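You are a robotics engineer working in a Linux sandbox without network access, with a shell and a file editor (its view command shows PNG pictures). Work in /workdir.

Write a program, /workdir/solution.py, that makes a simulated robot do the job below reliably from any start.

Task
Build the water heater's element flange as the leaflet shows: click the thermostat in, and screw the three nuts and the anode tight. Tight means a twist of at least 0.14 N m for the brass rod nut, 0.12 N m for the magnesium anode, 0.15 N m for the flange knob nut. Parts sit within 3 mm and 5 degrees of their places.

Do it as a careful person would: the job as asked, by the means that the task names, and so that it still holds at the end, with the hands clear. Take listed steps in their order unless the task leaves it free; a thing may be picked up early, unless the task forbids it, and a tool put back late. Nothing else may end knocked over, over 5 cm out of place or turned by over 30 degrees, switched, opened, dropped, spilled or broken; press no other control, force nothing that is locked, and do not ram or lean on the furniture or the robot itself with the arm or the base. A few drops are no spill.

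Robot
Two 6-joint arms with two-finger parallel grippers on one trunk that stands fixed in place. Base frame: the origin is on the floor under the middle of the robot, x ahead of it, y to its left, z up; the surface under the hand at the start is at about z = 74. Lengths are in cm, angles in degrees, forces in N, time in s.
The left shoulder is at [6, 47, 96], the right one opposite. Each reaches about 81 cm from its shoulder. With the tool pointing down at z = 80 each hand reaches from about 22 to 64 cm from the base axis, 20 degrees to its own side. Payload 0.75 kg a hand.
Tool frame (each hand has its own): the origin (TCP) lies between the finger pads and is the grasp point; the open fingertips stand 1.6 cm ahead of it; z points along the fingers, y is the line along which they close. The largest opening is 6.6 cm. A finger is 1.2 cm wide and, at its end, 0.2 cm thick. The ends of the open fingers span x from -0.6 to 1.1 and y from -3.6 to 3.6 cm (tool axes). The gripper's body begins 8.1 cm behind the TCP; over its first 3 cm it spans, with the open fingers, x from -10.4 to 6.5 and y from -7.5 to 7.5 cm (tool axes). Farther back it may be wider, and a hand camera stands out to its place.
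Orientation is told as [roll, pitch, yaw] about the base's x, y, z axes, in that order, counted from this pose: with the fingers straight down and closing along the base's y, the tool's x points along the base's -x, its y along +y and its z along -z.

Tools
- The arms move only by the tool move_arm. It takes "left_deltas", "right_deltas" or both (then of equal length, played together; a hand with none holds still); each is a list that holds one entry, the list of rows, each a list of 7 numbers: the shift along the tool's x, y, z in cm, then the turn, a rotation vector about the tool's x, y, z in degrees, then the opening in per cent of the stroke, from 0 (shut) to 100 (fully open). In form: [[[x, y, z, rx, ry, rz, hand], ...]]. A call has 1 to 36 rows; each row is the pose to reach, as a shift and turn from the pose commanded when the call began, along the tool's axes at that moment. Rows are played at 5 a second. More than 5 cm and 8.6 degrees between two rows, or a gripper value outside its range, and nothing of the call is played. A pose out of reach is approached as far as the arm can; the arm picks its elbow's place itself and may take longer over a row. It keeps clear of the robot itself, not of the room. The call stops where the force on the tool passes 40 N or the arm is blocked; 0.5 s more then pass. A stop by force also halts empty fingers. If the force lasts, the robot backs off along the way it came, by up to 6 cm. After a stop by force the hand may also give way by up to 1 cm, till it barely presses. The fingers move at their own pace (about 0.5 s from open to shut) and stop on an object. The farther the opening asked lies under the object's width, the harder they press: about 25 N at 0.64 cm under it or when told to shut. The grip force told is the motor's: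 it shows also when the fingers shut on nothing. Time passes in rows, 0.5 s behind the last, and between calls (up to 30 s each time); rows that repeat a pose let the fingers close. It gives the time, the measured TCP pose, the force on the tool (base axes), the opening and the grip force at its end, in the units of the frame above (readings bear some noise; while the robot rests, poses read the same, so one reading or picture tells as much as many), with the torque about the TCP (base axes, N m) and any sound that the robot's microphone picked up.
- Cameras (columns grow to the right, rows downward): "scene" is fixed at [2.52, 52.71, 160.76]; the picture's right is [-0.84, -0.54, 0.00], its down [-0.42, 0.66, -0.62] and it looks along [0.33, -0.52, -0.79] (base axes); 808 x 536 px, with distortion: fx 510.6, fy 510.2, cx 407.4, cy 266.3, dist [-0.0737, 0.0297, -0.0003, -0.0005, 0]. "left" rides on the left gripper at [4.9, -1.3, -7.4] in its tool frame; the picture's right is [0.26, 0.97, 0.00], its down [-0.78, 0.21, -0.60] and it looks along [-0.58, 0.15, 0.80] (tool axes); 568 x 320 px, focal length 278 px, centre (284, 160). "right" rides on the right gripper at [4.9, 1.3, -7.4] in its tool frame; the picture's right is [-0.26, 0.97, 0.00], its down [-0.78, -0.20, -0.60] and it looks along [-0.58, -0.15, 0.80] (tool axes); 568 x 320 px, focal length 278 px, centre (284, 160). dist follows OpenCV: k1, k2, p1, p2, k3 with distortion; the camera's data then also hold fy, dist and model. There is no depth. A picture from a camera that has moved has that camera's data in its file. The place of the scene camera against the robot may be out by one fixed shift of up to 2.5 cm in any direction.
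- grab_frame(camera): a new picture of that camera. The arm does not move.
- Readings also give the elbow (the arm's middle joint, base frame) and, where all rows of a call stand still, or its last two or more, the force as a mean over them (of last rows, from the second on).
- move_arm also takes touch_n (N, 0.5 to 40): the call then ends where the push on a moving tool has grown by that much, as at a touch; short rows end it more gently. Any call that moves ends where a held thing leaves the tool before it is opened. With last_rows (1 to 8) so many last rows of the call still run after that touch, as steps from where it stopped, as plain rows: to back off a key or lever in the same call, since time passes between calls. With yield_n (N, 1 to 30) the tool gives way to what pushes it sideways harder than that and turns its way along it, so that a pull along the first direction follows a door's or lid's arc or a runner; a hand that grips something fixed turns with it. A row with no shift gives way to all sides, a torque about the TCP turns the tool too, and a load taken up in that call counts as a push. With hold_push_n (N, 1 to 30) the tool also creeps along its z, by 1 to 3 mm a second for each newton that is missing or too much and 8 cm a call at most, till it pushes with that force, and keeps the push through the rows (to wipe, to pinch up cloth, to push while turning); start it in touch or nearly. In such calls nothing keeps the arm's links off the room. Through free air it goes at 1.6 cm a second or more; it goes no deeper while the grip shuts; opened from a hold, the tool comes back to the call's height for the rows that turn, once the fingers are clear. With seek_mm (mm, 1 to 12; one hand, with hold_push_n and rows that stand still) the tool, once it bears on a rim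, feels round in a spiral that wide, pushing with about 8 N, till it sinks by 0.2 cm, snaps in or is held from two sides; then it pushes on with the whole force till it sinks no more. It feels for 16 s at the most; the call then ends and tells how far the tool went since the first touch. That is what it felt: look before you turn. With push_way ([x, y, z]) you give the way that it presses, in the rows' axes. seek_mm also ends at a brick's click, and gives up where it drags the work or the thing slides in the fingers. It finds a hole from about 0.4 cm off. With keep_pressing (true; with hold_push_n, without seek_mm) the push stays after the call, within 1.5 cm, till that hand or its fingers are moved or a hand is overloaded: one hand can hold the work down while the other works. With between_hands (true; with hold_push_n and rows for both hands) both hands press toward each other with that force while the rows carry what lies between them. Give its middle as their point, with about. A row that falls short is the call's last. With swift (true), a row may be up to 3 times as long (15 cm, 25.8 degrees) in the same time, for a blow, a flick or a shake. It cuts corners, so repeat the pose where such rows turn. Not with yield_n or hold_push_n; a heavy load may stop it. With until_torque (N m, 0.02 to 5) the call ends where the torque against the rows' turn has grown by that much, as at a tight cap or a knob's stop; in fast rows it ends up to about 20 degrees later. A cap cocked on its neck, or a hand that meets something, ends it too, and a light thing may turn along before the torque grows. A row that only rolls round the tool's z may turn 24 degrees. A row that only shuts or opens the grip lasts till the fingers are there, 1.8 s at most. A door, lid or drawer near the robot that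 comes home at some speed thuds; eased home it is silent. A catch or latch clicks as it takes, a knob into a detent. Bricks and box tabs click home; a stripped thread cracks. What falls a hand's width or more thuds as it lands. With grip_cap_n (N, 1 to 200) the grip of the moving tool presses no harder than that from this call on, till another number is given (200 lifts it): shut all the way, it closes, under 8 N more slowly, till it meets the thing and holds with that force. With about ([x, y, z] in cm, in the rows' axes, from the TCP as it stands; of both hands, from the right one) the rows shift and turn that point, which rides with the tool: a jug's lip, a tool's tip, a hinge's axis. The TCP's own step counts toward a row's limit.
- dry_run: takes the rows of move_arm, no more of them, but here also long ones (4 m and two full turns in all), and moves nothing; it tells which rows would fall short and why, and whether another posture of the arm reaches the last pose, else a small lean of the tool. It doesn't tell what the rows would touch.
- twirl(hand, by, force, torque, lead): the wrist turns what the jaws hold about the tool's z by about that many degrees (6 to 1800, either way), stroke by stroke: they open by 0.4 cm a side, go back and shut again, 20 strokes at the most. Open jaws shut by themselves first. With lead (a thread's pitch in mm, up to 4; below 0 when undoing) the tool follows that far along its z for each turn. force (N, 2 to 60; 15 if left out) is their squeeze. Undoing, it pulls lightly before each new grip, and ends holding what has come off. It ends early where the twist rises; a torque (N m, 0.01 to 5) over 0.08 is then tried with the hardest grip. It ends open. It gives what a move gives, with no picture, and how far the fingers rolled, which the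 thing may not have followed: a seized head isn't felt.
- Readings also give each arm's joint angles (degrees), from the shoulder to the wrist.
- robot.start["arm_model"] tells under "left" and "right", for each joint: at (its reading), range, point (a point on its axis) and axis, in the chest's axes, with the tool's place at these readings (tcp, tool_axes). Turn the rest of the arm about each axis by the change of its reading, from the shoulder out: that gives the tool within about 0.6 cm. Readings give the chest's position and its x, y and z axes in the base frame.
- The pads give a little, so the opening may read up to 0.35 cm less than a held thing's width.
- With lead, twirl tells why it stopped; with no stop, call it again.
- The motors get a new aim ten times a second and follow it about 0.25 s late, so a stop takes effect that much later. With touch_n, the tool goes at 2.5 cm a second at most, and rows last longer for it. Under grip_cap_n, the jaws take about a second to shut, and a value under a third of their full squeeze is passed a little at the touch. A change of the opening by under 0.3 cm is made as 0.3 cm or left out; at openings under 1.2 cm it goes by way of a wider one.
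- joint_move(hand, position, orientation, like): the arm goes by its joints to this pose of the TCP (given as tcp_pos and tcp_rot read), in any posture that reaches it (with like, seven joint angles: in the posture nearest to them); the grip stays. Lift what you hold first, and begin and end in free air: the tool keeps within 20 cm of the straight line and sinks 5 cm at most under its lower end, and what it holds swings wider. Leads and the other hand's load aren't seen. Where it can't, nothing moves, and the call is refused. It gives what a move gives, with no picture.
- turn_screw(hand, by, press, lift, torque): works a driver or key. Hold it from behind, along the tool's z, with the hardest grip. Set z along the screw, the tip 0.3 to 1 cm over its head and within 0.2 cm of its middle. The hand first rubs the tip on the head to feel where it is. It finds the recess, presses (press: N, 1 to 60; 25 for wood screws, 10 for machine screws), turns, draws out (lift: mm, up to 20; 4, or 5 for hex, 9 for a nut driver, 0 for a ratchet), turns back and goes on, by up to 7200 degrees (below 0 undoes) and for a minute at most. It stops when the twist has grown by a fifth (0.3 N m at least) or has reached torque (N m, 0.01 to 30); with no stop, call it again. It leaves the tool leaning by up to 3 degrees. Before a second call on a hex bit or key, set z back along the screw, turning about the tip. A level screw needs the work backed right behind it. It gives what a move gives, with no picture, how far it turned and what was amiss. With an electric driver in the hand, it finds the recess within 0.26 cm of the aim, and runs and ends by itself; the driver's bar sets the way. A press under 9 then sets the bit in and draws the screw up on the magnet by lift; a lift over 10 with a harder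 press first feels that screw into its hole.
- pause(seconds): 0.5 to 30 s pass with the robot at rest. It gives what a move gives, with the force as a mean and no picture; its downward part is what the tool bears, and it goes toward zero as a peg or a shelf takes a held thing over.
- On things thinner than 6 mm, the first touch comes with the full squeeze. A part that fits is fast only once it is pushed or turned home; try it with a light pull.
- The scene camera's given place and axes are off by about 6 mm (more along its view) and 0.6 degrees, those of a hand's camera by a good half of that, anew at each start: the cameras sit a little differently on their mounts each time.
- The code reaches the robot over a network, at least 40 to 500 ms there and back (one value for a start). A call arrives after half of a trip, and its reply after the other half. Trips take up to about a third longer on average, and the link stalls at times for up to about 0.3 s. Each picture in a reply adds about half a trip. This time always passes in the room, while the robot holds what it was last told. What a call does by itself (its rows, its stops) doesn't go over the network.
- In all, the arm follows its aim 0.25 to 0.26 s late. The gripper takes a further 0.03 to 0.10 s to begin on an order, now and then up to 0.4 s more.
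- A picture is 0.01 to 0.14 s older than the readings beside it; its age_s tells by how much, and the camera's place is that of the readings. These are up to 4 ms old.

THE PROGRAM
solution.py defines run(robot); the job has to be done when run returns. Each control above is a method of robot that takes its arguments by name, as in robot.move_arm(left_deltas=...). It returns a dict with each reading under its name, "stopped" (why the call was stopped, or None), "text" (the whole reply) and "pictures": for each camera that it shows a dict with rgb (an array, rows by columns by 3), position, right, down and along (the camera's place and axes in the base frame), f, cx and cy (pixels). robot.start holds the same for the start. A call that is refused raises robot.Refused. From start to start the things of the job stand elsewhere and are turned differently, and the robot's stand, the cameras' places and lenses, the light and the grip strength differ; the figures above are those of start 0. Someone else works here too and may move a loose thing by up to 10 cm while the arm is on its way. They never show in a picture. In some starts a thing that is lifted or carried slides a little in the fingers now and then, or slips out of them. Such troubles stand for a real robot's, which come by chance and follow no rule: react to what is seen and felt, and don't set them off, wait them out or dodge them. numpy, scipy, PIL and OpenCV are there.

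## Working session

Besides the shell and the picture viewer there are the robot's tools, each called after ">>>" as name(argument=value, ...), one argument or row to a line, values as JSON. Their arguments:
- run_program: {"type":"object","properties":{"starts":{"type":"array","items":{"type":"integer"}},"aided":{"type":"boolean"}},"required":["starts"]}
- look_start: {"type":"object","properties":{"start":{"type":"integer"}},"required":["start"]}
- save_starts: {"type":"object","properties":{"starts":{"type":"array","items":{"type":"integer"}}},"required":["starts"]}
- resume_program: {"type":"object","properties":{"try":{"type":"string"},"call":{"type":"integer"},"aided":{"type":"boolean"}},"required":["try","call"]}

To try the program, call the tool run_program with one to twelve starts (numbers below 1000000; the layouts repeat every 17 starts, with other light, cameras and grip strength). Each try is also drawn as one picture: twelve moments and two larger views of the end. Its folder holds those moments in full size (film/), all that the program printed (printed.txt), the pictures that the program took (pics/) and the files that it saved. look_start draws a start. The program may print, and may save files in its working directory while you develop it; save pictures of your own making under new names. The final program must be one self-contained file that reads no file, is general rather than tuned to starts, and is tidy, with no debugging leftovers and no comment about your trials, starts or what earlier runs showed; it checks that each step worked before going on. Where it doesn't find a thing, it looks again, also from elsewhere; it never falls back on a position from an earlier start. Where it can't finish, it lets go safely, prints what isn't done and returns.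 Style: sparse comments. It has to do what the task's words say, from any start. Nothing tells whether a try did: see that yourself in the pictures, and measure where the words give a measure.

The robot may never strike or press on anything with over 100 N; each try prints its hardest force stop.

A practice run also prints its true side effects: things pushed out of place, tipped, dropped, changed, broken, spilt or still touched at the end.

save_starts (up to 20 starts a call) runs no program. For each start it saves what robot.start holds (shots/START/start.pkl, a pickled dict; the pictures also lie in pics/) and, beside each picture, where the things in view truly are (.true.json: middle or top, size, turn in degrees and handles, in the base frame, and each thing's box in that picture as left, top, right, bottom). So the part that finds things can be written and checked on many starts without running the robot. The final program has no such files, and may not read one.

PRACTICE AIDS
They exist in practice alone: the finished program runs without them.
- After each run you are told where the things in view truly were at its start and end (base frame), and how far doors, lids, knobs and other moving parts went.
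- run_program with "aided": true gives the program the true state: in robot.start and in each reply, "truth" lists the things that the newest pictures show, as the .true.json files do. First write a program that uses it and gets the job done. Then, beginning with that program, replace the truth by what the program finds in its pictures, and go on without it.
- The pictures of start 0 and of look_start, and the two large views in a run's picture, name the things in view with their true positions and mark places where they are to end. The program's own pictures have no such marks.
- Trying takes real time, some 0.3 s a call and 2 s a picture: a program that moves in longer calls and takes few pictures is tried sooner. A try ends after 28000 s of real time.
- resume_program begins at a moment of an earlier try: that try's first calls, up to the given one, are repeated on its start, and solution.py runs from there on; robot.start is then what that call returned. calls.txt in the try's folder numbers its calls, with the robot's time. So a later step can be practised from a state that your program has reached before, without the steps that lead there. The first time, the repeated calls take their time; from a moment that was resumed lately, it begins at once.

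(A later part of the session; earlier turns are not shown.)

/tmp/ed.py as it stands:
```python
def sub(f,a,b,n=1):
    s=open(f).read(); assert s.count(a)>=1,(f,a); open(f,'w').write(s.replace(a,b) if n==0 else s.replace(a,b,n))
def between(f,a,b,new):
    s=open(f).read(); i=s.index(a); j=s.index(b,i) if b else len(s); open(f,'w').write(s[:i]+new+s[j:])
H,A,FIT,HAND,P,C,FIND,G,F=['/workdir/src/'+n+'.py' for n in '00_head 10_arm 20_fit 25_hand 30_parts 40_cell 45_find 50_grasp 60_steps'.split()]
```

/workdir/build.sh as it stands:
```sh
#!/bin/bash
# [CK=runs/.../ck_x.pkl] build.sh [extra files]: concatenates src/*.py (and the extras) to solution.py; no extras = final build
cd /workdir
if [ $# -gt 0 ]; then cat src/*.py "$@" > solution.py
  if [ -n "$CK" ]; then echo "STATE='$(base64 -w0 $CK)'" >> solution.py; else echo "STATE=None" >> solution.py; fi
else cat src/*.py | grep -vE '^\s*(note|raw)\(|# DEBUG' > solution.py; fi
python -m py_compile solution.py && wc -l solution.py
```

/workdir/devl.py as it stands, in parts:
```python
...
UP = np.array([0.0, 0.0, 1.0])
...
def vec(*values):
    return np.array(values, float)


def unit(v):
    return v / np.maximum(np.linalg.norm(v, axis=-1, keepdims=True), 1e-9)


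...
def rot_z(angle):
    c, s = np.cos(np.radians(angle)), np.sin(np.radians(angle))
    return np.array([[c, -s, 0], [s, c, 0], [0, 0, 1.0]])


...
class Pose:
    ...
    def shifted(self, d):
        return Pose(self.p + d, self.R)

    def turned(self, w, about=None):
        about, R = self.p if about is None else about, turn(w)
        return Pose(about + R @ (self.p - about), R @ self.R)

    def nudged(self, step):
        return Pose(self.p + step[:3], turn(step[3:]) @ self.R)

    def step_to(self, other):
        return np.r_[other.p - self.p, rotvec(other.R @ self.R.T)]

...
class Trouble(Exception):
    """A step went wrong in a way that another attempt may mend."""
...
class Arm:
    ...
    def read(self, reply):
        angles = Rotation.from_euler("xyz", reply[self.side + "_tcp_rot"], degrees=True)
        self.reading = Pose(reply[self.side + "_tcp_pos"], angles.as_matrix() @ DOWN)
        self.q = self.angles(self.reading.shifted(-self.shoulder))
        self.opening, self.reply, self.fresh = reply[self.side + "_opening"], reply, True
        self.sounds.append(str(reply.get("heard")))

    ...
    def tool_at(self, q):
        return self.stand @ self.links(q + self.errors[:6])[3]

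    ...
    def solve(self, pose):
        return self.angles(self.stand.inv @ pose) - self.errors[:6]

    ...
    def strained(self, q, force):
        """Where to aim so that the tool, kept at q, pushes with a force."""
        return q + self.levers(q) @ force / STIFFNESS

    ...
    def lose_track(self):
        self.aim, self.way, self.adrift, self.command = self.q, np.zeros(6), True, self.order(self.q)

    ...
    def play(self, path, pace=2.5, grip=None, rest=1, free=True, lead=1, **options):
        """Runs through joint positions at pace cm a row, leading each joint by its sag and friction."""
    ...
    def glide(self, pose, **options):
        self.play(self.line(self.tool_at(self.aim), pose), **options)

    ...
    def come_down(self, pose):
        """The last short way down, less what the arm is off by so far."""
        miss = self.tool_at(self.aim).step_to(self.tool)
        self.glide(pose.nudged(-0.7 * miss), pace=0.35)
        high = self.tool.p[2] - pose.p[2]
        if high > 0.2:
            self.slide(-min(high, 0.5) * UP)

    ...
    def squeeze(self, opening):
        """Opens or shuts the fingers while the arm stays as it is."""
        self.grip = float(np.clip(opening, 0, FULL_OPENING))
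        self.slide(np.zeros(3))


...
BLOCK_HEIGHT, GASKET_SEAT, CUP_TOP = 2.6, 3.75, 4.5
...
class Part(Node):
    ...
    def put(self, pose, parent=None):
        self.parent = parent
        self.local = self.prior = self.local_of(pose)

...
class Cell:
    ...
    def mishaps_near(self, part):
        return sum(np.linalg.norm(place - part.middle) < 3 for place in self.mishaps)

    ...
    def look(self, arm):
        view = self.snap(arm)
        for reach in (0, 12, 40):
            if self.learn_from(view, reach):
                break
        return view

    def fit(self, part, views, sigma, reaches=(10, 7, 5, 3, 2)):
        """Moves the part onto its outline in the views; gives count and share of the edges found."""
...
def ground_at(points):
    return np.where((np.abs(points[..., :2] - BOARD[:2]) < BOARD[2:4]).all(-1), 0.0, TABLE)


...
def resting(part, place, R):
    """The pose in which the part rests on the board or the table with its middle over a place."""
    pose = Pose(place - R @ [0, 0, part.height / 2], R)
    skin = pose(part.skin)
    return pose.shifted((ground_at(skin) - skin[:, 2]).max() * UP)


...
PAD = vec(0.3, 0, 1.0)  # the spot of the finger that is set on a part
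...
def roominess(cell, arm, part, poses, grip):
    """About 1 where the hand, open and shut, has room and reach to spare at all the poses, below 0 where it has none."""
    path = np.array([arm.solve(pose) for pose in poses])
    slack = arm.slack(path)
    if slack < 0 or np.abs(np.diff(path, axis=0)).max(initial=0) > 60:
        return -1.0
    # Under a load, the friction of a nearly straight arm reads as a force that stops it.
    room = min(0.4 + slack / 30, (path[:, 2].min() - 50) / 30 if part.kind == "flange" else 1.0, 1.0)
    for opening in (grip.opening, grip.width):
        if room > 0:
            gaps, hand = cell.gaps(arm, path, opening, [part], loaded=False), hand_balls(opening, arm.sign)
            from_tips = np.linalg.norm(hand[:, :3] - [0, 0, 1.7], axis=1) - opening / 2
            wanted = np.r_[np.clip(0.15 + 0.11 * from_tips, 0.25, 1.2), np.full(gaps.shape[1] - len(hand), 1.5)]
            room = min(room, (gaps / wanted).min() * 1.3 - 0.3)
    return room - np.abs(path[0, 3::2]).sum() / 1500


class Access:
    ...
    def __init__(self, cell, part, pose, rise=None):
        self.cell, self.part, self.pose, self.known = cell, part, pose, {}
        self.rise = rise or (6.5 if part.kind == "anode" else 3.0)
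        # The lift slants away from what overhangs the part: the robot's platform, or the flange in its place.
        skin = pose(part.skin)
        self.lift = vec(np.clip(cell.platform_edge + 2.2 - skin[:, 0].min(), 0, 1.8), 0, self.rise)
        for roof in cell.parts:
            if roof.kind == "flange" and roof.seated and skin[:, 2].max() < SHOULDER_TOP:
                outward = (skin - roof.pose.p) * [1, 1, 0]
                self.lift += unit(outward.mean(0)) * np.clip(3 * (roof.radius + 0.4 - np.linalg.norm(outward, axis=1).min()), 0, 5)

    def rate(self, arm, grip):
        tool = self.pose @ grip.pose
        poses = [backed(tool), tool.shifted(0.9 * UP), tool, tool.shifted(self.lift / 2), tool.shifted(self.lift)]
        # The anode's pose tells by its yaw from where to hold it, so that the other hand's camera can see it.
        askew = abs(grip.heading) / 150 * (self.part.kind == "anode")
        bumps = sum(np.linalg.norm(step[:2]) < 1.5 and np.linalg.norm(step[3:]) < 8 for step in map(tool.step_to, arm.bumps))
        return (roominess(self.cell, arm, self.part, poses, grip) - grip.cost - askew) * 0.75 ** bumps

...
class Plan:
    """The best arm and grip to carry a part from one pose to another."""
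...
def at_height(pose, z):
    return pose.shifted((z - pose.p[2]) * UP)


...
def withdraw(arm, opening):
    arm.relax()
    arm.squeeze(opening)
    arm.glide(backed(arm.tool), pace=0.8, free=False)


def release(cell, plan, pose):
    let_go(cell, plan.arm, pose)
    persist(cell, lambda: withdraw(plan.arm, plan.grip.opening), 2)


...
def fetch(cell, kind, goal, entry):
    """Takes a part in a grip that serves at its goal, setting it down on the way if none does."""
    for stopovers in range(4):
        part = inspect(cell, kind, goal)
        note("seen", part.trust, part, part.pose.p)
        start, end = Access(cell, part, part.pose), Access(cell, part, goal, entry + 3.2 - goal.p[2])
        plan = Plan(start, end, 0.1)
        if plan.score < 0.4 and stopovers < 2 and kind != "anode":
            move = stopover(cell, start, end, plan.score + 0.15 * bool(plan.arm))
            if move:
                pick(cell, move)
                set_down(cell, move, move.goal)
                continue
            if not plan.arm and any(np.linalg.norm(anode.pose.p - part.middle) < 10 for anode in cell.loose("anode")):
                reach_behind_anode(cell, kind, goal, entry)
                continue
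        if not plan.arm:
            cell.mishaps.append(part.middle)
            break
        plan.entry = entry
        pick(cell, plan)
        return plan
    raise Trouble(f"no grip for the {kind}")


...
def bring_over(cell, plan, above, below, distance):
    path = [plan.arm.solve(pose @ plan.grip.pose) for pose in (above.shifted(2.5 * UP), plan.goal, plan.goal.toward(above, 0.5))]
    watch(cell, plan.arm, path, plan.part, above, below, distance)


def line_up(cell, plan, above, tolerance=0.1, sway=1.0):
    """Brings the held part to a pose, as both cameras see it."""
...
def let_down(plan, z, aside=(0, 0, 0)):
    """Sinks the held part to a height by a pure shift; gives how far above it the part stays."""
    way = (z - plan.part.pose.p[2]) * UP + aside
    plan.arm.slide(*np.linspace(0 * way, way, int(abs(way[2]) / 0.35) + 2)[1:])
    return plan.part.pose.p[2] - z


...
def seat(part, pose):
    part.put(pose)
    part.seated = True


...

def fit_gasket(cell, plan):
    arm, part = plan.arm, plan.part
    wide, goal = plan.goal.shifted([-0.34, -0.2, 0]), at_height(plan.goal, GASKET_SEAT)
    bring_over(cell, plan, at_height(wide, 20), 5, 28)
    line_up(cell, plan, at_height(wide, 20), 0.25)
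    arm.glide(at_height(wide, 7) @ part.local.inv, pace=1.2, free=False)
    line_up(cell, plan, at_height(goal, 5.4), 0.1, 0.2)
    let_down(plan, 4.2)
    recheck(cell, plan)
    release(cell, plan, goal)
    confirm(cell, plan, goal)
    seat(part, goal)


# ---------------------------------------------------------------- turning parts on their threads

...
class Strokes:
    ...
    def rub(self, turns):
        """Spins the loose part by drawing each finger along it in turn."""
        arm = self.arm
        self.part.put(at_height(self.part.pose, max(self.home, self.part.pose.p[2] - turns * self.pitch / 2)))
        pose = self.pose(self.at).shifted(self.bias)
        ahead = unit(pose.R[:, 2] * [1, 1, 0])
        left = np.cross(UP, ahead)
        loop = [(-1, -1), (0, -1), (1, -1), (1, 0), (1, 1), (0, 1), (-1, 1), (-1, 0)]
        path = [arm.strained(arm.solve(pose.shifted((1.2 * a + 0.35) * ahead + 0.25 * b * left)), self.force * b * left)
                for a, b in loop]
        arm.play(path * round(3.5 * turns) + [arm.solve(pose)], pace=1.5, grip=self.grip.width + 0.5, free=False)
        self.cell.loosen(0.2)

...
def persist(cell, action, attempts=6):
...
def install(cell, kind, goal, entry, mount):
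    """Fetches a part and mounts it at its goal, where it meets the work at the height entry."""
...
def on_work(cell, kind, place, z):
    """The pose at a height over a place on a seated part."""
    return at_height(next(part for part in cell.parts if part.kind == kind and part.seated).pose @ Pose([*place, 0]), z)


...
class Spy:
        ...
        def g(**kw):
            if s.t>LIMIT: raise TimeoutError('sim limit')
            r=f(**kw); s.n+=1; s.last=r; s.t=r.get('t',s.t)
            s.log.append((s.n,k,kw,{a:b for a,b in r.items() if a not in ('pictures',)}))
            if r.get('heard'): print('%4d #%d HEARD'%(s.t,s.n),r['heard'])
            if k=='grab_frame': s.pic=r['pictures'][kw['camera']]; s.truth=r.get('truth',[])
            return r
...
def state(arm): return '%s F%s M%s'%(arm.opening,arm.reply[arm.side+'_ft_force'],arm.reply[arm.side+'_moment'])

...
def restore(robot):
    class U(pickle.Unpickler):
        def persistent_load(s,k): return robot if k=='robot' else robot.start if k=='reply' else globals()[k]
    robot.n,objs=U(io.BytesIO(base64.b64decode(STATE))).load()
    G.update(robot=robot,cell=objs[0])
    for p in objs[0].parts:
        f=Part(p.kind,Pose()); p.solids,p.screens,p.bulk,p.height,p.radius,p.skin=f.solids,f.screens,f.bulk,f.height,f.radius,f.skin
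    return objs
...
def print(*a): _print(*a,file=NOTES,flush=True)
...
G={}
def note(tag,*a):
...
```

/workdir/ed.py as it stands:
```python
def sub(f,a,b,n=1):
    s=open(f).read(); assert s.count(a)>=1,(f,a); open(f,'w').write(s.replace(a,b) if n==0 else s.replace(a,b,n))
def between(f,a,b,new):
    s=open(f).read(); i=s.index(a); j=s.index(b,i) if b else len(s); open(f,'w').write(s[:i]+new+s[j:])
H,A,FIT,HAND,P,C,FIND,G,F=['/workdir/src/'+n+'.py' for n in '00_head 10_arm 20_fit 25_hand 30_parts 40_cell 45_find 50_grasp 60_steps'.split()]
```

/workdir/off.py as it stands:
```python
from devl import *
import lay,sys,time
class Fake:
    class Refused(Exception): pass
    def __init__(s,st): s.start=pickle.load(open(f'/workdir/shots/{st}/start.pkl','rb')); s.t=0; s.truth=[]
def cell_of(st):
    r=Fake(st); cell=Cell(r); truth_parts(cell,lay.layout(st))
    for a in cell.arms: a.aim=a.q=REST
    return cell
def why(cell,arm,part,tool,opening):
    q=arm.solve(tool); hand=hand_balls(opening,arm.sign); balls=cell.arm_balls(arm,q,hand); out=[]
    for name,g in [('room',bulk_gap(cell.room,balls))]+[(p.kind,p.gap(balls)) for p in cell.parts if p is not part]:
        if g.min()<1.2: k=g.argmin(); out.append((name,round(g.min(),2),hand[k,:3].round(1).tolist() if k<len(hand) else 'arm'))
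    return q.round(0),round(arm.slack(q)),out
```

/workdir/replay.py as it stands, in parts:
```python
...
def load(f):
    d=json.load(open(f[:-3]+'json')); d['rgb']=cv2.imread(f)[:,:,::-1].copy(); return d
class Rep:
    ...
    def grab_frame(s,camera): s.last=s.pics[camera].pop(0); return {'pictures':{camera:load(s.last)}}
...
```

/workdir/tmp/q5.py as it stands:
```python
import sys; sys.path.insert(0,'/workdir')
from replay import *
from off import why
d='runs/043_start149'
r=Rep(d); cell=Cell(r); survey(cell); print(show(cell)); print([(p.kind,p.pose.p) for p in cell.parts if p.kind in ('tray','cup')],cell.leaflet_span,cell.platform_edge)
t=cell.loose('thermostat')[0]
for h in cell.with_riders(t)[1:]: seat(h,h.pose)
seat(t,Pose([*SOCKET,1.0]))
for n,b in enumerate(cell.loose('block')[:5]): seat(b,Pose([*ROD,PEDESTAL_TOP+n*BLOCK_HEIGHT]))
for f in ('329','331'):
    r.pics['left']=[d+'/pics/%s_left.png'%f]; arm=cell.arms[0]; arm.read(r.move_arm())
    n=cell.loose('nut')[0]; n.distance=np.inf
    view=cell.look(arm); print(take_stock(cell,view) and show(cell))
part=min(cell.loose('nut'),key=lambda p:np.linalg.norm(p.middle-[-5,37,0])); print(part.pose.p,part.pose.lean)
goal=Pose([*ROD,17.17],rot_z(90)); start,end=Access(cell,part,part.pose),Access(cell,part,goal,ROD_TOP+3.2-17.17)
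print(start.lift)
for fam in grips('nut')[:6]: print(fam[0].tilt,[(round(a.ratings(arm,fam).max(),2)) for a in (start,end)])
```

```bash
cd /workdir && cat > tmp/e20.py <<'EOF'
import sys; sys.path.insert(0,'/workdir')
from ed import *
sub(G,'''        skin = pose(part.skin)
        self.lift =''','''        skin = pose(part.skin)
        self.lift =''')
sub(G,'''    def rate(self, arm, grip):
        tool = self.pose @ grip.pose
''','''    def rate(self, arm, grip):
        tool = self.pose.shifted(self.sunk * UP) @ grip.pose
''')
sub(G,'''        # The lift slants away from what overhangs the part: the robot's platform, or the flange in its place.
        skin = pose(part.skin)
''','''        # A part that seems sunk into the ground shows the arm's error there; the hand has that much more room.
        skin = pose(part.skin)
        self.sunk = np.clip((ground_at(skin) - skin[:, 2]).max(), 0, 0.4)
        # The lift slants away from what overhangs the part: the robot's platform, or the flange in its place.
''')
sub(G,"(roominess(self.cell, arm, self.part, poses, grip) - grip.cost - askew) * 0.75 ** bumps","roominess(self.cell, arm, self.part, poses, grip) - grip.cost - askew - 0.15 * bumps")
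sub(F,"plan = Plan(start, end, 0.1)\n        if plan.score < 0.4","plan = Plan(start, end, max(0.1 - 0.1 * cell.mishaps_near(part), -0.25))\n        if plan.score < 0.4")
between(F,"def fit_gasket(cell, plan):","# ---------------------------------------------------------------- turning parts",'''def wiggle(arm):
    """Leans the tool lightly to all sides in turn, so that a ring that lies on an edge drops over it."""
    pose, ways = arm.tool.shifted(-0.1 * UP), [rot_z(heading)[:, 0] for heading in range(0, 720, 45)]
    path = [arm.strained(arm.solve(pose.shifted(0.2 * way)), 2 * way) for way in ways]
    arm.play(path + [arm.solve(pose)], pace=0.5, free=False)


def lies_flat(cell, part, goal):
    """Whether the gasket fits the pictures better all round its spigot than with one side on top of it."""
    views, scores = [cell.look(arm) for arm in cell.arms], []
    for pose in [goal.shifted(0.5 * UP).turned(rot_z(heading) @ [5.3, 0, 0]) for heading in range(0, 360, 45)] + [goal]:
        part.put(pose)
        hits, share = cell.fit(part, views, [0.12, 0.12, 0.08, 0.7, 0.7, 2], (4, 3, 2, 2))
        scores.append(share * hits / (hits + 4))
    note("flat", vec(*scores), part)
    part.put(goal)
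    return scores[-1] > max(0.6, max(scores[:-1]) + 0.2)


def fit_gasket(cell, plan):
    arm, part = plan.arm, plan.part
    wide, goal = plan.goal.shifted([-0.34, -0.2, 0]), at_height(plan.goal, GASKET_SEAT)
    bring_over(cell, plan, at_height(wide, 20), 5, 28)
    line_up(cell, plan, at_height(wide, 20), 0.25)
    arm.glide(at_height(wide, 7) @ part.local.inv, pace=1.2, free=False)
    line_up(cell, plan, at_height(goal, 5.4), 0.1, 0.2)
    let_down(plan, 4.2)
    wiggle(arm)
    release(cell, plan, goal)
    for _ in range(4):
        if lies_flat(cell, part, goal):
            return seat(part, goal)
        shake_down(plan)
    raise Trouble("the gasket does not lie flat")


''')
sub(F,"def fit_gasket(cell, plan):",'''def shake_down(plan):
    """Takes the gasket where it lies round the spigot, and wiggles it."""
    arm, pose = plan.arm, at_height(plan.goal, 4.2) @ plan.grip.pose
    arm.glide(pose.shifted(0.9 * UP), pace=1.2)
    arm.come_down(pose)
    arm.squeeze(0)
    note("regrip", arm.opening, pose.step_to(arm.tool))
    wiggle(arm)
    withdraw(arm, plan.grip.opening)


def fit_gasket(cell, plan):''')
EOF
python tmp/e20.py && cat > x_part.py <<'EOF'

def main(robot):
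    cell,=restore(robot)
    for a in cell.arms: a.bumps=[]; a.read(robot.start); a.lose_track()
    def T():
        tt=robot.grab_frame(camera='scene')['truth']; f=[t for t in tt if 'sheathed' in t['name']]; g=[t for t in tt if 'gasket' in t['name']]
        return 'gasket %s tilt %s flange %s %s'%(g[0]['centre'],g[0]['tilt'],f[0]['centre'],f[0]['yaw']) if f and g else 'unseen'
    def mount(cell,plan):
        arm, part = plan.arm, plan.part
        wide, goal = plan.goal.shifted([-0.34, -0.2, 0]), at_height(plan.goal, GASKET_SEAT)
        bring_over(cell, plan, at_height(wide, 20), 5, 28)
        line_up(cell, plan, at_height(wide, 20), 0.25)
        arm.glide(at_height(wide, 7) @ part.local.inv, pace=1.2, free=False)
        out=unit((arm.tool(PAD)-goal.p)*[1,1,0]); print('out',out)
        for a in (90,180,270,0,45,0):
            off=0.3*rot_z(a)@out
            line_up(cell, plan, at_height(goal, 5.4).shifted(off), 0.1, 0.2)
            let_down(plan, 4.2); print('OFF',a,'down  ',T(),state(arm))
            if a==0 and G.get('z'): break
            G['z']=a==45
            wiggle(arm); print('OFF',a,'wiggle',T(),state(arm))
            arm.glide(arm.tool.shifted(1.5*UP),pace=0.6,free=False)
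        release(cell,plan,goal); print('released',T())
        for _ in range(3):
            if lies_flat(cell,part,goal): break
            shake_down(plan); print('shaken',T())
    install(cell, "gasket", on_work(cell, "flange", (0, 0), 4.45), 19.1, mount)
EOF
CK=runs/034_start109/ck_flange.pkl ./build.sh x_tools.py x_part.py; cp solution.py devl.py; grep CHECKPOINT runs/034_start109/notes.txt | grep flange
```

```text
2318 solution.py
CHECKPOINT flange call 378
```

>>> resume_program(
  try="034_start109",
  call=378,
  aided=true,
)

```text
start 109: the program ran to its end; ended at 788 s after 108 calls; force stops 0; side effects: none; picture: runs/044_start109/film.png
truly, at the start (base frame, cm): ceramic element block middle [29.2, 3.6, 76.2], turned 101.0 degrees; ceramic element block middle [31.5, 27.7, 76.2], turned 137.0 degrees; ceramic element block middle [36.7, 9.6, 76.2], turned 45.0 degrees; ceramic element block middle [47.9, 31.1, 76.2], turned -179.0 degrees; ceramic element block middle [55.6, 31.1, 76.2], turned 75.0 degrees; sheathed flange middle [50.5, -19.0, 82.7], turned -90.0 degrees; flange gasket middle [45.7, -41.7, 75.5], turned 172.0 degrees; stem thermostat middle [39.5, 36.5, 81.1], turned -90.0 degrees; brass rod nut middle [59.5, 24.1, 75.6], turned -16.0 degrees; flange knob nut middle [32.0, -34.1, 76.1], turned -52.0 degrees; flange knob nut middle [59.4, -6.8, 76.1], turned -53.0 degrees; magnesium anode middle [55.5, -33.5, 84.2], turned -90.0 degrees; element carrier middle [48.5, 2.5, 83.8], turned -90.0 degrees; heater flange work board middle [45.5, 2.5, 76.7], turned -90.0 degrees
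truly, at the end (base frame, cm): sheathed flange middle [48.4, 2.4, 86.3], turned -90.0 degrees; flange gasket middle [48.5, 2.3, 79.4], turned -11.0 degrees; flange knob nut middle [32.0, -34.1, 76.1], turned -52.0 degrees; flange knob nut middle [59.4, -6.8, 76.1], turned -53.0 degrees; magnesium anode middle [55.5, -33.5, 84.2], turned -90.0 degrees; element carrier middle [48.5, 2.5, 83.8], turned -90.0 degrees; heater flange work board middle [45.5, 2.5, 76.7], turned -90.0 degrees; element flange leaflet middle [79.2, -2.1, 87.3], turned -86.0 degrees
sim 787.5 calls 486
```

```bash
cd /workdir; cut -c1-230 runs/044_start109/notes.txt | grep -v " check "
```

```text
 644 #381/1 inspect gasket right 0.94 err [-0.04 -0.01 -0.12] yaw -0.1/261.0 lean 1.0/0 [ -2.85 -44.21  -0.12]
 644 #381/2 seen 0.94 err [-0.04 -0.01 -0.12] yaw -0.1/261.0 lean 1.0/0 [ -2.85 -44.21  -0.12]
 644 #381/2 plan gasket 0.84 right -100 48 70.18 [-0.01  0.03  4.45]
 652 #384/3 pre 0.90 err [ 0.12  0.11 -0.13] yaw 0.2/261.0 lean 0.5/0
 656 #387/3 shut 0.68 [ 0.02 -0.06 -0.03  0.18 -0.03  0.29]
 657 #389/4 held err [-0.   -0.24 -0.18] yaw 0.7/267.0 lean 0.6/0
out [ 0.92 -0.39  0.  ]
OFF 90 down   gasket [48.6, 2.9, 80.1] tilt 3 flange [48.5, 2.6, 86.3] -90.0 0.66 F[1.1, 1.1, 3.4] M[-0.1, 0.09, 0.16]
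OFF 90 wiggle gasket [48.6, 2.7, 79.8] tilt 4 flange [48.6, 2.6, 86.3] -90.0 0.66 F[1.1, 0.6, -0.4] M[-0.01, -0.02, 0.01]
OFF 180 down   gasket [48.3, 2.8, 80.3] tilt 0 flange [48.6, 2.6, 86.3] -90.0 0.66 F[-3.5, -3.2, 5.5] M[-0.06, 0.11, 0.2]
OFF 180 wiggle gasket [48.9, 2.4, 80.3] tilt 1 flange [48.6, 2.6, 86.3] -90.0 0.66 F[3.5, 1.2, 0.4] M[0.09, 0.08, 0.07]
OFF 270 down   gasket [48.4, 2.3, 80.2] tilt 1 flange [48.6, 2.6, 86.3] -90.0 0.66 F[-0.6, -1.2, 5.2] M[0.12, 0.07, 0.19]
OFF 270 wiggle gasket [48.5, 2.3, 80.3] tilt 0 flange [48.6, 2.6, 86.3] -90.0 0.66 F[2.2, 2.2, -0.4] M[0.11, 0.03, 0.01]
OFF 0 down   gasket [48.8, 2.4, 80.1] tilt 2 flange [48.6, 2.6, 86.3] -90.0 0.66 F[-2.0, -2.3, 4.1] M[0.11, 0.11, 0.09]
OFF 0 wiggle gasket [48.6, 2.5, 79.5] tilt 1 flange [48.6, 2.5, 86.3] -90.0 0.62 F[1.4, 1.4, -1.5] M[0.1, 0.01, -0.05]
OFF 45 down   gasket [48.6, 2.4, 79.8] tilt 2 flange [48.5, 2.5, 86.3] -91.0 0.62 F[-2.5, -1.4, 2.5] M[0.01, 0.02, 0.17]
OFF 45 wiggle gasket [48.5, 2.4, 79.5] tilt 1 flange [48.5, 2.4, 86.3] -90.0 0.59 F[3.6, 2.2, -0.8] M[0.04, 0.08, 0.16]
 766 #465 HEARD pop
OFF 0 down   gasket [48.6, 2.4, 80.1] tilt 2 flange [48.4, 2.4, 86.3] -90.0 0.59 F[-1.4, -2.2, 3.2] M[0.03, 0.13, 0.16]
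released gasket [48.5, 2.3, 79.4] tilt 0 flange [48.4, 2.4, 86.3] -90.0
 787 #486/38 flat [0.24 0.27 0.31 0.38 0.3  0.42 0.35 0.32 0.83] err [ 0.12  0.19 -0.16] yaw 170.2/79.0 lean 0.2/0
```

```bash
cd /workdir && cut -c1-200 runs/044_start109/notes.txt | sed -n 7,60p; sed -n 455,470p runs/044_start109/calls.txt | cut -c1-200; python - <<'EOF'
import pickle
L=pickle.load(open('runs/044_start109/log.pkl','rb'))
for n,k,kw,r in L:
    if 458<=n<=470: print(n,k,len(list(kw.values())[0][0]) if k=='move_arm' else kw, r.get('t'), r.get('right_tcp_pos'), r.get('right_ft_force'), r.get('heard'))
EOF
```

```text
 672 #395/6 check 0.89 err [ 0.07  0.11 -0.05] yaw 170.5/77.0 lean 0.4/1 [-0.32 -0.32 18.1  -0.36  0.21  0.3 ]
 676 #399/8 check 0.90 err [ 0.05  0.03 -0.08] yaw 170.9/77.0 lean 0.3/1 [-0.34 -0.41 15.47 -0.33 -0.09  0.69]
out [ 0.92 -0.39  0.  ]
 681 #402/10 check 0.89 err [ 0.03 -0.01 -0.02] yaw 171.1/77.0 lean 1.4/1 [-0.26 -0.45  2.33 -1.2  -0.67  0.97]
 688 #408/12 check 0.60 err [-0.02  0.01 -0.  ] yaw 170.7/76.0 lean 1.0/0 [ 0.19  0.27  1.05 -1.01  0.02  0.56]
OFF 90 down   gasket [48.6, 2.9, 80.1] tilt 3 flange [48.5, 2.6, 86.3] -90.0 0.66 F[1.1, 1.1, 3.4] M[-0.1, 0.09, 0.16]
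OFF 90 wiggle gasket [48.6, 2.7, 79.8] tilt 4 flange [48.6, 2.6, 86.3] -90.0 0.66 F[1.1, 0.6, -0.4] M[-0.01, -0.02, 0.01]
 698 #415/14 check 0.58 err [-0.08 -0.02 -0.07] yaw 171.4/78.0 lean 5.1/4 [-0.09 -0.    0.89 -4.9   1.41  1.21]
 707 #421/16 check 0.62 err [-0.05 -0.07 -0.07] yaw 170.1/76.0 lean 0.7/1 [-0.24  0.19  0.88 -0.66 -0.25 -0.09]
OFF 180 down   gasket [48.3, 2.8, 80.3] tilt 0 flange [48.6, 2.6, 86.3] -90.0 0.66 F[-3.5, -3.2, 5.5] M[-0.06, 0.11, 0.2]
OFF 180 wiggle gasket [48.9, 2.4, 80.3] tilt 1 flange [48.6, 2.6, 86.3] -90.0 0.66 F[3.5, 1.2, 0.4] M[0.09, 0.08, 0.07]
 717 #428/18 check 0.77 err [-0.09 -0.   -0.03] yaw 169.6/76.0 lean 1.5/1 [ 0.1  -0.24  1.32 -0.79  1.25 -0.57]
 721 #432/20 check 0.61 err [-0.09 -0.06 -0.06] yaw 170.3/77.0 lean 0.6/1 [-0.07 -0.29  0.99 -0.15 -0.59  0.12]
OFF 270 down   gasket [48.4, 2.3, 80.2] tilt 1 flange [48.6, 2.6, 86.3] -90.0 0.66 F[-0.6, -1.2, 5.2] M[0.12, 0.07, 0.19]
OFF 270 wiggle gasket [48.5, 2.3, 80.3] tilt 0 flange [48.6, 2.6, 86.3] -90.0 0.66 F[2.2, 2.2, -0.4] M[0.11, 0.03, 0.01]
 731 #439/22 check 0.81 err [-0.08 -0.02 -0.15] yaw 170.6/77.0 lean 0.2/1 [-0.08 -0.36  1.3  -0.14 -0.12  0.46]
 737 #444/24 check 0.62 err [-0.08 -0.06 -0.12] yaw 170.9/78.0 lean 1.6/2 [ 0.44 -0.18  1.03  0.86 -1.36  0.69]
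 743 #449/26 check 0.62 err [-0.06 -0.07 -0.15] yaw 170.1/77.0 lean 1.3/1 [ 0.36 -0.11  1.   -0.52 -1.14 -0.06]
OFF 0 down   gasket [48.8, 2.4, 80.1] tilt 2 flange [48.6, 2.6, 86.3] -90.0 0.66 F[-2.0, -2.3, 4.1] M[0.11, 0.11, 0.09]
OFF 0 wiggle gasket [48.6, 2.5, 79.5] tilt 1 flange [48.6, 2.5, 86.3] -90.0 0.62 F[1.4, 1.4, -1.5] M[0.1, 0.01, -0.05]
 752 #456/28 check 0.59 err [-0.02 -0.01 -0.1 ] yaw 169.6/78.0 lean 2.5/2 [ 0.09 -0.07  0.45 -2.44 -0.57 -0.62]
 757 #460/30 check 0.67 err [ 0.07  0.01 -0.16] yaw 170.5/79.0 lean 0.4/1 [ 0.28  0.08  0.99 -0.08 -0.37  0.29]
OFF 45 down   gasket [48.6, 2.4, 79.8] tilt 2 flange [48.5, 2.5, 86.3] -91.0 0.62 F[-2.5, -1.4, 2.5] M[0.01, 0.02, 0.17]
OFF 45 wiggle gasket [48.5, 2.4, 79.5] tilt 1 flange [48.5, 2.4, 86.3] -90.0 0.59 F[3.6, 2.2, -0.8] M[0.04, 0.08, 0.16]
 766 #465 HEARD pop
 766 #467/32 check 0.59 err [ 0.22  0.12 -0.43] yaw 169.8/78.0 lean 2.4/2 [ 0.14 -0.13 -0.58 -2.16 -1.1  -0.4 ]
 773 #472/34 check 0.78 err [ 0.09  0.17 -0.13] yaw 170.8/80.0 lean 1.7/1 [ 0.18 -0.17  1.32 -0.85  1.52  0.67]
 781 #478/36 check 0.71 err [ 0.02  0.1  -0.17] yaw 170.3/79.0 lean 0.3/0 [ 0.32 -0.03  1.08 -0.18  0.2   0.16]
OFF 0 down   gasket [48.6, 2.4, 80.1] tilt 2 flange [48.4, 2.4, 86.3] -90.0 0.59 F[-1.4, -2.2, 3.2] M[0.03, 0.13, 0.16]
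released gasket [48.5, 2.3, 79.4] tilt 0 flange [48.4, 2.4, 86.3] -90.0
 787 #486/38 flat [0.24 0.27 0.31 0.38 0.3  0.42 0.35 0.32 0.83] err [ 0.12  0.19 -0.16] yaw 170.2/79.0 lean 0.2/0
455 752.8 s grab_frame
456 753.0 s grab_frame
457 755.1 s move_arm
458 757.1 s move_arm
459 757.2 s grab_frame
460 757.3 s grab_frame
461 759.0 s move_arm
462 759.1 s grab_frame
463 765.5 s move_arm
464 765.5 s grab_frame
465 766.9 s move_arm
466 767.0 s grab_frame
467 767.1 s grab_frame
468 769.4 s move_arm
469 771.4 s move_arm
470 773.3 s move_arm
458 move_arm 7 757.1 [54.65, -0.41, 83.48] [0.9, -1.0, 1.7] None
459 grab_frame {'camera': 'left'} None None None None
460 grab_frame {'camera': 'right'} None None None None
461 move_arm 5 759.0 [54.52, -0.52, 81.94] [-2.5, -1.4, 2.5] None
462 grab_frame {'camera': 'scene'} None None None None
463 move_arm 29 765.5 [54.51, -0.56, 81.83] [3.6, 2.2, -0.8] None
464 grab_frame {'camera': 'scene'} None None None None
465 move_arm 4 766.9 [54.34, -0.65, 82.07] [12.6, 11.2, -10.8] pop
466 grab_frame {'camera': 'left'} None None None None
467 grab_frame {'camera': 'right'} None None None None
468 move_arm 5 769.4 [54.48, -0.69, 83.7] [0.6, 0.2, 1.1] None
469 move_arm 7 771.4 [54.53, -0.71, 83.54] [-0.5, -1.0, 2.6] None
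470 move_arm 7 773.3 [54.6, -0.64, 83.72] [1.3, 0.6, 1.8] None
```

```bash
cd /workdir && cat > tmp/e21.py <<'EOF'
import sys; sys.path.insert(0,'/workdir')
from ed import *
between(F,"def wiggle(arm):","# ---------------------------------------------------------------- turning parts",'''def rubbing(arm, pose, along, across, force):
    """A loop on which each finger in turn leans on what stands between them and is drawn along it."""
    loop = [(-1, -1), (0, -1), (1, -1), (1, 0), (1, 1), (0, 1), (-1, 1), (-1, 0)]
    return [arm.strained(arm.solve(pose.shifted(a * along + b * across)), force * b * unit(across)) for a, b in loop]


def flatness(cell, part, goal):
    """How much better the gasket fits the pictures all round its spigot than with one side on top of it."""
    views, scores = [cell.look(arm) for arm in cell.arms], []
    for pose in [goal.shifted(0.5 * UP).turned(rot_z(heading) @ [5.3, 0, 0]) for heading in range(0, 360, 45)] + [goal]:
        part.put(pose)
        hits, share = cell.fit(part, views, [0.12, 0.12, 0.08, 0.7, 0.7, 2], (4, 3, 2, 2))
        scores.append(share * hits / (hits + 4))
    note("flat", vec(*scores), part)
    part.put(goal)
    return scores[-1] - max(scores[:-1])


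def nudge_gasket(plan):
    """Shoves the loose gasket to all sides, with the outer finger lower than the one over the spigot."""
    arm, pose = plan.arm, at_height(plan.goal, 4.25) @ plan.grip.pose
    outward = unit((pose(PAD) - plan.goal.p) * [1, 1, 0])
    along = np.cross(UP, outward)
    pose = pose.turned(15 * along, pose(PAD)).shifted(0.2 * outward)
    arm.glide(pose.shifted(1.2 * UP), pace=1.2)
    pose = pose.nudged(0.7 * arm.tool.step_to(arm.tool_at(arm.aim)))
    arm.glide(pose, pace=0.4)
    note("nudge", arm.opening, pose.step_to(arm.tool))
    loop = rubbing(arm, pose, 0.6 * along, 0.5 * outward, 2)
    arm.play(loop + loop[::-1] + [arm.solve(pose)], pace=0.6, grip=plan.grip.width + 0.65, free=False)
    withdraw(arm, plan.grip.opening)


def fit_gasket(cell, plan):
    arm, part = plan.arm, plan.part
    wide, goal = plan.goal.shifted([-0.34, -0.2, 0]), at_height(plan.goal, GASKET_SEAT)
    bring_over(cell, plan, at_height(wide, 20), 5, 28)
    line_up(cell, plan, at_height(wide, 20), 0.25)
    arm.glide(at_height(wide, 7) @ part.local.inv, pace=1.2, free=False)
    line_up(cell, plan, at_height(goal, 5.4), 0.1, 0.2)
    let_down(plan, 4.2)
    release(cell, plan, goal)
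    # A gasket that has caught is not lifted again: it would jam on the spigot and take the flange along.
    for least in (0.25, 0.22, 0.2, 0.17, 0.14):
        if flatness(cell, part, goal) > least:
            return seat(part, goal)
        persist(cell, lambda: nudge_gasket(plan), 2)
    raise Trouble("the gasket does not lie flat")


''')
sub(F,'''        left = np.cross(UP, ahead)
        loop = [(-1, -1), (0, -1), (1, -1), (1, 0), (1, 1), (0, 1), (-1, 1), (-1, 0)]
        path = [arm.strained(arm.solve(pose.shifted((1.2 * a + 0.35) * ahead + 0.25 * b * left)), self.force * b * left)
                for a, b in loop]
        arm.play(path * round''','''        loop = rubbing(arm, pose.shifted(0.35 * ahead), 1.2 * ahead, 0.25 * np.cross(UP, ahead), self.force)
        arm.play(loop * round''')
sub(G,"        if room > 0:\n","        if room > -0.3:\n")
EOF
python tmp/e21.py && cat > x_part.py <<'EOF'

def main(robot):
    cell,=restore(robot); t0=time.time()
    for a in cell.arms: a.bumps=[]; a.read(robot.start); a.lose_track()
    def T():
        tt=robot.grab_frame(camera='scene')['truth']; f=[t for t in tt if 'sheathed' in t['name']]; g=[t for t in tt if 'gasket' in t['name']]
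        return 'gasket %s tilt %s flange %s %s wall %d'%(g[0]['centre'],g[0]['tilt'],f[0]['centre'],f[0]['yaw'],time.time()-t0) if f and g else 'unseen'
    def mount(cell,plan):
        arm, part = plan.arm, plan.part
        wide, goal = plan.goal.shifted([-0.34, -0.2, 0]), at_height(plan.goal, GASKET_SEAT)
        bring_over(cell, plan, at_height(wide, 20), 5, 28)
        line_up(cell, plan, at_height(wide, 20), 0.25)
        arm.glide(at_height(wide, 7) @ part.local.inv, pace=1.2, free=False)
        out=unit((arm.tool(PAD)-goal.p)*[1,1,0]); print('out',out)
        for a in (0,90,180,270):
            off=0.42*rot_z(a)@out
            line_up(cell, plan, at_height(goal, 5.4).shifted(off), 0.2, 0.2)
            let_down(plan, 4.6)
            release(cell,plan,goal); print('OFF',a,'released',T())
            for _ in range(3):
                f=flatness(cell,part,goal); print('flatness',f)
                if f>0.25: break
                nudge_gasket(plan); print('nudged',T())
            if a==270 or time.time()-t0>420: break
            pose=at_height(plan.goal,4.15)@plan.grip.pose
            arm.glide(pose.shifted(0.9*UP),pace=1.2); arm.come_down(pose); arm.squeeze(0); print('regrip',arm.opening)
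            part.put(goal,arm); arm.held=part; arm.plan=plan
            arm.glide(arm.tool.shifted(2.2*UP),pace=0.5,free=False); print('lifted',T())
    try: mount(cell,fetch(cell,"gasket", on_work(cell, "flange", (0, 0), 4.45), 19.1))
    except Trouble as e: print('END',e)
EOF
CK=runs/034_start109/ck_flange.pkl ./build.sh x_tools.py x_part.py; cp solution.py devl.py; ps aux --sort=-%cpu | head -4 | cut -c1-150
```

```text
2321 solution.py
USER       PID %CPU %MEM    VSZ   RSS TTY      STAT START   TIME COMMAND
root         1  0.4  0.3  67248 15160 ?        S<Ll Dec24   5:13 /process_api --firecracker-init --addr 0.0.0.0:2024 --max-ws-buffer-size 32768 --bloc
root     14517  0.1  0.0      0     0 ?        I    08:20   0:00 [kdamond.0]
```

>>> resume_program(
  try="034_start109",
  call=378,
  aided=true,
)

```text
start 109: the program ran to its end; ended at 719 s after 54 calls; force stops 0; side effects: none; picture: runs/045_start109/film.png
truly, at the start (base frame, cm): ceramic element block middle [29.2, 3.6, 76.2], turned 101.0 degrees; ceramic element block middle [31.5, 27.7, 76.2], turned 137.0 degrees; ceramic element block middle [36.7, 9.6, 76.2], turned 45.0 degrees; ceramic element block middle [47.9, 31.1, 76.2], turned -179.0 degrees; ceramic element block middle [55.6, 31.1, 76.2], turned 75.0 degrees; sheathed flange middle [50.5, -19.0, 82.7], turned -90.0 degrees; flange gasket middle [45.7, -41.7, 75.5], turned 172.0 degrees; stem thermostat middle [39.5, 36.5, 81.1], turned -90.0 degrees; brass rod nut middle [59.5, 24.1, 75.6], turned -16.0 degrees; flange knob nut middle [32.0, -34.1, 76.1], turned -52.0 degrees; flange knob nut middle [59.4, -6.8, 76.1], turned -53.0 degrees; magnesium anode middle [55.5, -33.5, 84.2], turned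 -90.0 degrees; element carrier middle [48.5, 2.5, 83.8], turned -90.0 degrees; heater flange work board middle [45.5, 2.5, 76.7], turned -90.0 degrees
truly, at the end (base frame, cm): sheathed flange middle [48.6, 2.6, 86.3], turned -90.0 degrees; flange gasket middle [47.8, 3.0, 80.5], turned -23.0 degrees; flange knob nut middle [32.0, -34.1, 76.1], turned -52.0 degrees; flange knob nut middle [59.4, -6.8, 76.1], turned -53.0 degrees; magnesium anode middle [55.5, -33.5, 84.2], turned -90.0 degrees; element carrier middle [48.5, 2.5, 83.8], turned -90.0 degrees; heater flange work board middle [45.5, 2.5, 76.7], turned -90.0 degrees; element flange leaflet middle [79.2, -2.1, 87.3], turned -86.0 degrees
sim 719.4 calls 432
```

```bash
cd /workdir; cut -c1-230 runs/045_start109/notes.txt | grep -v " check "
```

```text
 644 #381/1 inspect gasket right 0.94 err [-0.05 -0.02 -0.13] yaw -0.0/261.0 lean 1.0/0 [ -2.86 -44.22  -0.13]
 644 #381/2 seen 0.94 err [-0.05 -0.02 -0.13] yaw -0.0/261.0 lean 1.0/0 [ -2.86 -44.22  -0.13]
 644 #381/2 plan gasket 0.84 right -100 48 70.18 [-0.01  0.03  4.45]
 652 #384/3 pre 0.90 err [ 0.11  0.14 -0.16] yaw 0.2/261.0 lean 0.5/0
 656 #387/3 shut 0.70 [ 0.03 -0.07 -0.09 -0.09 -0.3   0.27]
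 658 #389/4 held err [ 0.05 -0.17 -0.17] yaw 0.7/266.0 lean 0.5/1
out [ 0.92 -0.39  0.  ]
OFF 0 released gasket [48.8, 2.4, 80.0] tilt 6 flange [48.5, 2.6, 86.3] -90.0 wall 75
 691 #413/14 flat [0.39 0.46 0.35 0.35 0.33 0.37 0.34 0.35 0.51] err [-0.01 -0.01 -0.71] yaw 170.2/75.0 lean 0.2/6
flatness 0.051374702881766376
 695 #415/14 nudge 2.09 [ 0.07  0.08  0.12  0.01 -0.45  0.05]
nudged gasket [48.3, 2.6, 79.4] tilt 0 flange [48.4, 2.6, 86.3] -90.0 wall 102
 709 #423/16 flat [0.27 0.31 0.38 0.31 0.35 0.28 0.25 0.26 0.81] err [ 0.11 -0.03 -0.15] yaw 170.2/66.0 lean 0.0/0
flatness 0.43334297274716455
regrip 0.62
lifted gasket [48.5, 2.6, 80.1] tilt 7 flange [48.6, 2.6, 86.3] -90.0 wall 117
END the right arm stopped: stopped in row 5 (right hand): the held thing left the tool; the commanded pose is now the measured one
```

```bash
cd /workdir && sed -i 's/for a in (0,90,180,270):/for a in (ANG,):/; s/if a==270 or time.time()-t0>420: break/break/' x_part.py && cp x_part.py tmp/x_gasket.py && sed 's/ANG/180/' tmp/x_gasket.py > x_part.py && CK=runs/034_start109/ck_flange.pkl ./build.sh x_tools.py x_part.py
```

```text
2321 solution.py
```

>>> resume_program(
  try="034_start109",
  call=378,
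  aided=true,
)

```text
start 109: the program ran to its end; ended at 721 s after 50 calls; force stops 0; side effects: none; picture: runs/046_start109/film.png
truly, at the start (base frame, cm): ceramic element block middle [29.2, 3.6, 76.2], turned 101.0 degrees; ceramic element block middle [31.5, 27.7, 76.2], turned 137.0 degrees; ceramic element block middle [36.7, 9.6, 76.2], turned 45.0 degrees; ceramic element block middle [47.9, 31.1, 76.2], turned -179.0 degrees; ceramic element block middle [55.6, 31.1, 76.2], turned 75.0 degrees; sheathed flange middle [50.5, -19.0, 82.7], turned -90.0 degrees; flange gasket middle [45.7, -41.7, 75.5], turned 172.0 degrees; stem thermostat middle [39.5, 36.5, 81.1], turned -90.0 degrees; brass rod nut middle [59.5, 24.1, 75.6], turned -16.0 degrees; flange knob nut middle [32.0, -34.1, 76.1], turned -52.0 degrees; flange knob nut middle [59.4, -6.8, 76.1], turned -53.0 degrees; magnesium anode middle [55.5, -33.5, 84.2], turned -90.0 degrees; element carrier middle [48.5, 2.5, 83.8], turned -90.0 degrees; heater flange work board middle [45.5, 2.5, 76.7], turned -90.0 degrees
truly, at the end (base frame, cm): sheathed flange middle [48.4, 2.6, 86.3], turned -90.0 degrees; flange gasket middle [48.3, 2.6, 79.4], turned -14.0 degrees; flange knob nut middle [32.0, -34.1, 76.1], turned -52.0 degrees; flange knob nut middle [59.4, -6.8, 76.1], turned -53.0 degrees; magnesium anode middle [55.5, -33.5, 84.2], turned -90.0 degrees; element carrier middle [48.5, 2.5, 83.8], turned -90.0 degrees; heater flange work board middle [45.5, 2.5, 76.7], turned -90.0 degrees; element flange leaflet middle [79.2, -2.1, 87.3], turned -86.0 degrees
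sim 720.5 calls 428
```

```bash
cd /workdir && cut -c1-230 runs/046_start109/notes.txt | grep -v " check " | tail -n +8; sed 's/ANG/90/' tmp/x_gasket.py > x_part.py && CK=runs/034_start109/ck_flange.pkl ./build.sh x_tools.py x_part.py
```

```text
OFF 180 released gasket [48.0, 2.7, 80.0] tilt 6 flange [48.5, 2.6, 86.3] -90.0 wall 79
 702 #418/16 flat [0.21 0.17 0.16 0.16 0.32 0.33 0.47 0.26 0.06] err [ 0.41 -0.12 -0.78] yaw -179.8/83.0 lean 0.3/6
flatness -0.4054842922262386
 706 #420/16 nudge 2.09 [ 0.12  0.1   0.29  0.14 -0.57  0.27]
nudged gasket [48.3, 2.6, 79.4] tilt 0 flange [48.4, 2.6, 86.3] -90.0 wall 108
 720 #428/18 flat [0.26 0.31 0.4  0.32 0.31 0.31 0.26 0.26 0.8 ] err [ 0.12 -0.04 -0.15] yaw -179.8/76.0 lean 0.1/0
flatness 0.4016197095145946
2321 solution.py
```

>>> resume_program(
  try="034_start109",
  call=378,
  aided=true,
)

```text
start 109: the program ran to its end; ended at 710 s after 45 calls; force stops 0; side effects: none; picture: runs/047_start109/film.png
truly, at the start (base frame, cm): ceramic element block middle [29.2, 3.6, 76.2], turned 101.0 degrees; ceramic element block middle [31.5, 27.7, 76.2], turned 137.0 degrees; ceramic element block middle [36.7, 9.6, 76.2], turned 45.0 degrees; ceramic element block middle [47.9, 31.1, 76.2], turned -179.0 degrees; ceramic element block middle [55.6, 31.1, 76.2], turned 75.0 degrees; sheathed flange middle [50.5, -19.0, 82.7], turned -90.0 degrees; flange gasket middle [45.7, -41.7, 75.5], turned 172.0 degrees; stem thermostat middle [39.5, 36.5, 81.1], turned -90.0 degrees; brass rod nut middle [59.5, 24.1, 75.6], turned -16.0 degrees; flange knob nut middle [32.0, -34.1, 76.1], turned -52.0 degrees; flange knob nut middle [59.4, -6.8, 76.1], turned -53.0 degrees; magnesium anode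 middle [55.5, -33.5, 84.2], turned -90.0 degrees; element carrier middle [48.5, 2.5, 83.8], turned -90.0 degrees; heater flange work board middle [45.5, 2.5, 76.7], turned -90.0 degrees
truly, at the end (base frame, cm): sheathed flange middle [48.4, 2.6, 86.3], turned -90.0 degrees; flange gasket middle [48.3, 2.6, 79.4], turned -13.0 degrees; flange knob nut middle [32.0, -34.1, 76.1], turned -52.0 degrees; flange knob nut middle [59.4, -6.8, 76.1], turned -53.0 degrees; magnesium anode middle [55.5, -33.5, 84.2], turned -90.0 degrees; element carrier middle [48.5, 2.5, 83.8], turned -90.0 degrees; heater flange work board middle [45.5, 2.5, 76.7], turned -90.0 degrees; element flange leaflet middle [79.2, -2.1, 87.3], turned -86.0 degrees
sim 710.0 calls 423
```

```bash
cd /workdir; cut -c1-230 runs/047_start109/notes.txt | grep -v " check " | tail -n +8
```

```text
OFF 90 released gasket [48.6, 2.8, 79.9] tilt 6 flange [48.5, 2.6, 86.3] -90.0 wall 95
 691 #413/14 flat [0.19 0.21 0.24 0.62 0.55 0.36 0.36 0.23 0.58] err [ 0.03 -0.06 -0.61] yaw 170.2/77.0 lean 0.3/6
flatness -0.03631600063438156
 696 #415/14 nudge 2.07 [ 0.13  0.07  0.21 -0.13 -0.5   0.02]
nudged gasket [48.3, 2.6, 79.4] tilt 0 flange [48.4, 2.6, 86.3] -90.0 wall 142
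 710 #423/16 flat [0.29 0.33 0.4  0.34 0.33 0.25 0.28 0.26 0.81] err [ 0.12 -0.05 -0.16] yaw 170.2/77.0 lean 0.0/0
flatness 0.40254474959565173
```

```bash
cd /workdir && cp solution.py devl.py && (timeout 300 python tmp/q5.py 2>&1 | tail -8 | cut -c1-200) & cd /workdir && sleep 1 && timeout 300 python t19.py 5 2 3 2>&1 | tail -12 | cut -c1-250; wait
```

```text
[-5.05 37.38 -0.27] 0.04784251654091161
[0. 0. 3.]
40 [np.float64(0.88), np.float64(0.98)]
32 [np.float64(0.86), np.float64(0.97)]
48 [np.float64(0.81), np.float64(0.86)]
55 [np.float64(0.59), np.float64(0.81)]
22 [np.float64(0.78), np.float64(0.88)]
10 [np.float64(0.79), np.float64(0.75)]
2 tL0.83 tL0.89 <h0 t36 0.31 0.45> bL0.88 <h-80 t42 0.84 0.50> bL0.89 <h-85 t42 0.96 0.51> bL0.88 <h-74 t42 0.96 0.51> bL0.77 <h-45 t26 0.47 0.52> bL0.85 <h-29 t35 0.95 0.51> nL0.89 <h-60 t40 0.87 0.87> /r100,70 fR0.72 fR0.79 <h20 t82 1.05 0.40> gR0.
  File "/workdir/devl.py", line 597, in refine
    nodes = list(dict.fromkeys(n for owner in [v.node for v in views] + list(things) for n in owner.chain))
                                               ^^^^^^
AttributeError: 'NoneType' object has no attribute 'node'
 [0. 0. 0.] 0.0 [  7.   -36.     0.05] 508s cpu 36s
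3 tL0.88 tL0.73 <h0 t36 0.31 0.45> bL0.89 <h-64 t42 0.84 0.50> bL0.89 <h-64 t42 0.96 0.51> bL0.90 <h-79 t42 0.96 0.51> bL0.88 <h-74 t42 0.96 0.51> bL0.88 <h-44 t42 0.96 0.51> nL0.90 <h-39 t40 0.87 0.87> /l0,70 fR0.44 <h59 t82 1.05 0.40> gR0.49 <h70 t
  File "/workdir/devl.py", line 597, in refine
    nodes = list(dict.fromkeys(n for owner in [v.node for v in views] + list(things) for n in owner.chain))
                                               ^^^^^^
AttributeError: 'NoneType' object has no attribute 'node'
 [0. 0. 0.] 0.0 [  7.   -36.     0.05] 467s cpu 20s
```

```bash
cd /workdir && cat runs/043_start143/printed.txt | cut -c1-250; grep -n -i "stop" runs/043_start143/calls.txt | head; sed -n 636,650p runs/043_start143/calls.txt; ls runs/043_start143 runs/043_start143/film
```

```text
Attempt 1: the grip missed the block
Attempt 1: the right arm stopped: stopped in row 5 (right hand): the force on the tool passed its limit at 41 N (the readings are from after the stop); the commanded pose is now the measured one
The element flange is built.
636 1255.8 s move_arm
637 1259.3 s move_arm
638 1260.7 s move_arm
639 1264.8 s move_arm
640 1266.1 s move_arm
641 1269.7 s move_arm
642 1271.1 s move_arm
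643 1272.4 s move_arm
644 1273.6 s move_arm
645 1274.9 s move_arm
646 1275.9 s joint_move
647 1277.2 s move_arm
648 1278.5 s move_arm
649 1281.7 s move_arm
650 1283.0 s move_arm
runs/043_start143:
calls.txt
film
film.png
pics
printed.txt
solution.py

runs/043_start143/film:
00_0s.png
01_50s.png
02_96s.png
03_182s.png
04_294s.png
05_451s.png
06_642s.png
07_792s.png
08_982s.png
09_1285s.png
10_1525s.png
11_1818s.png
```

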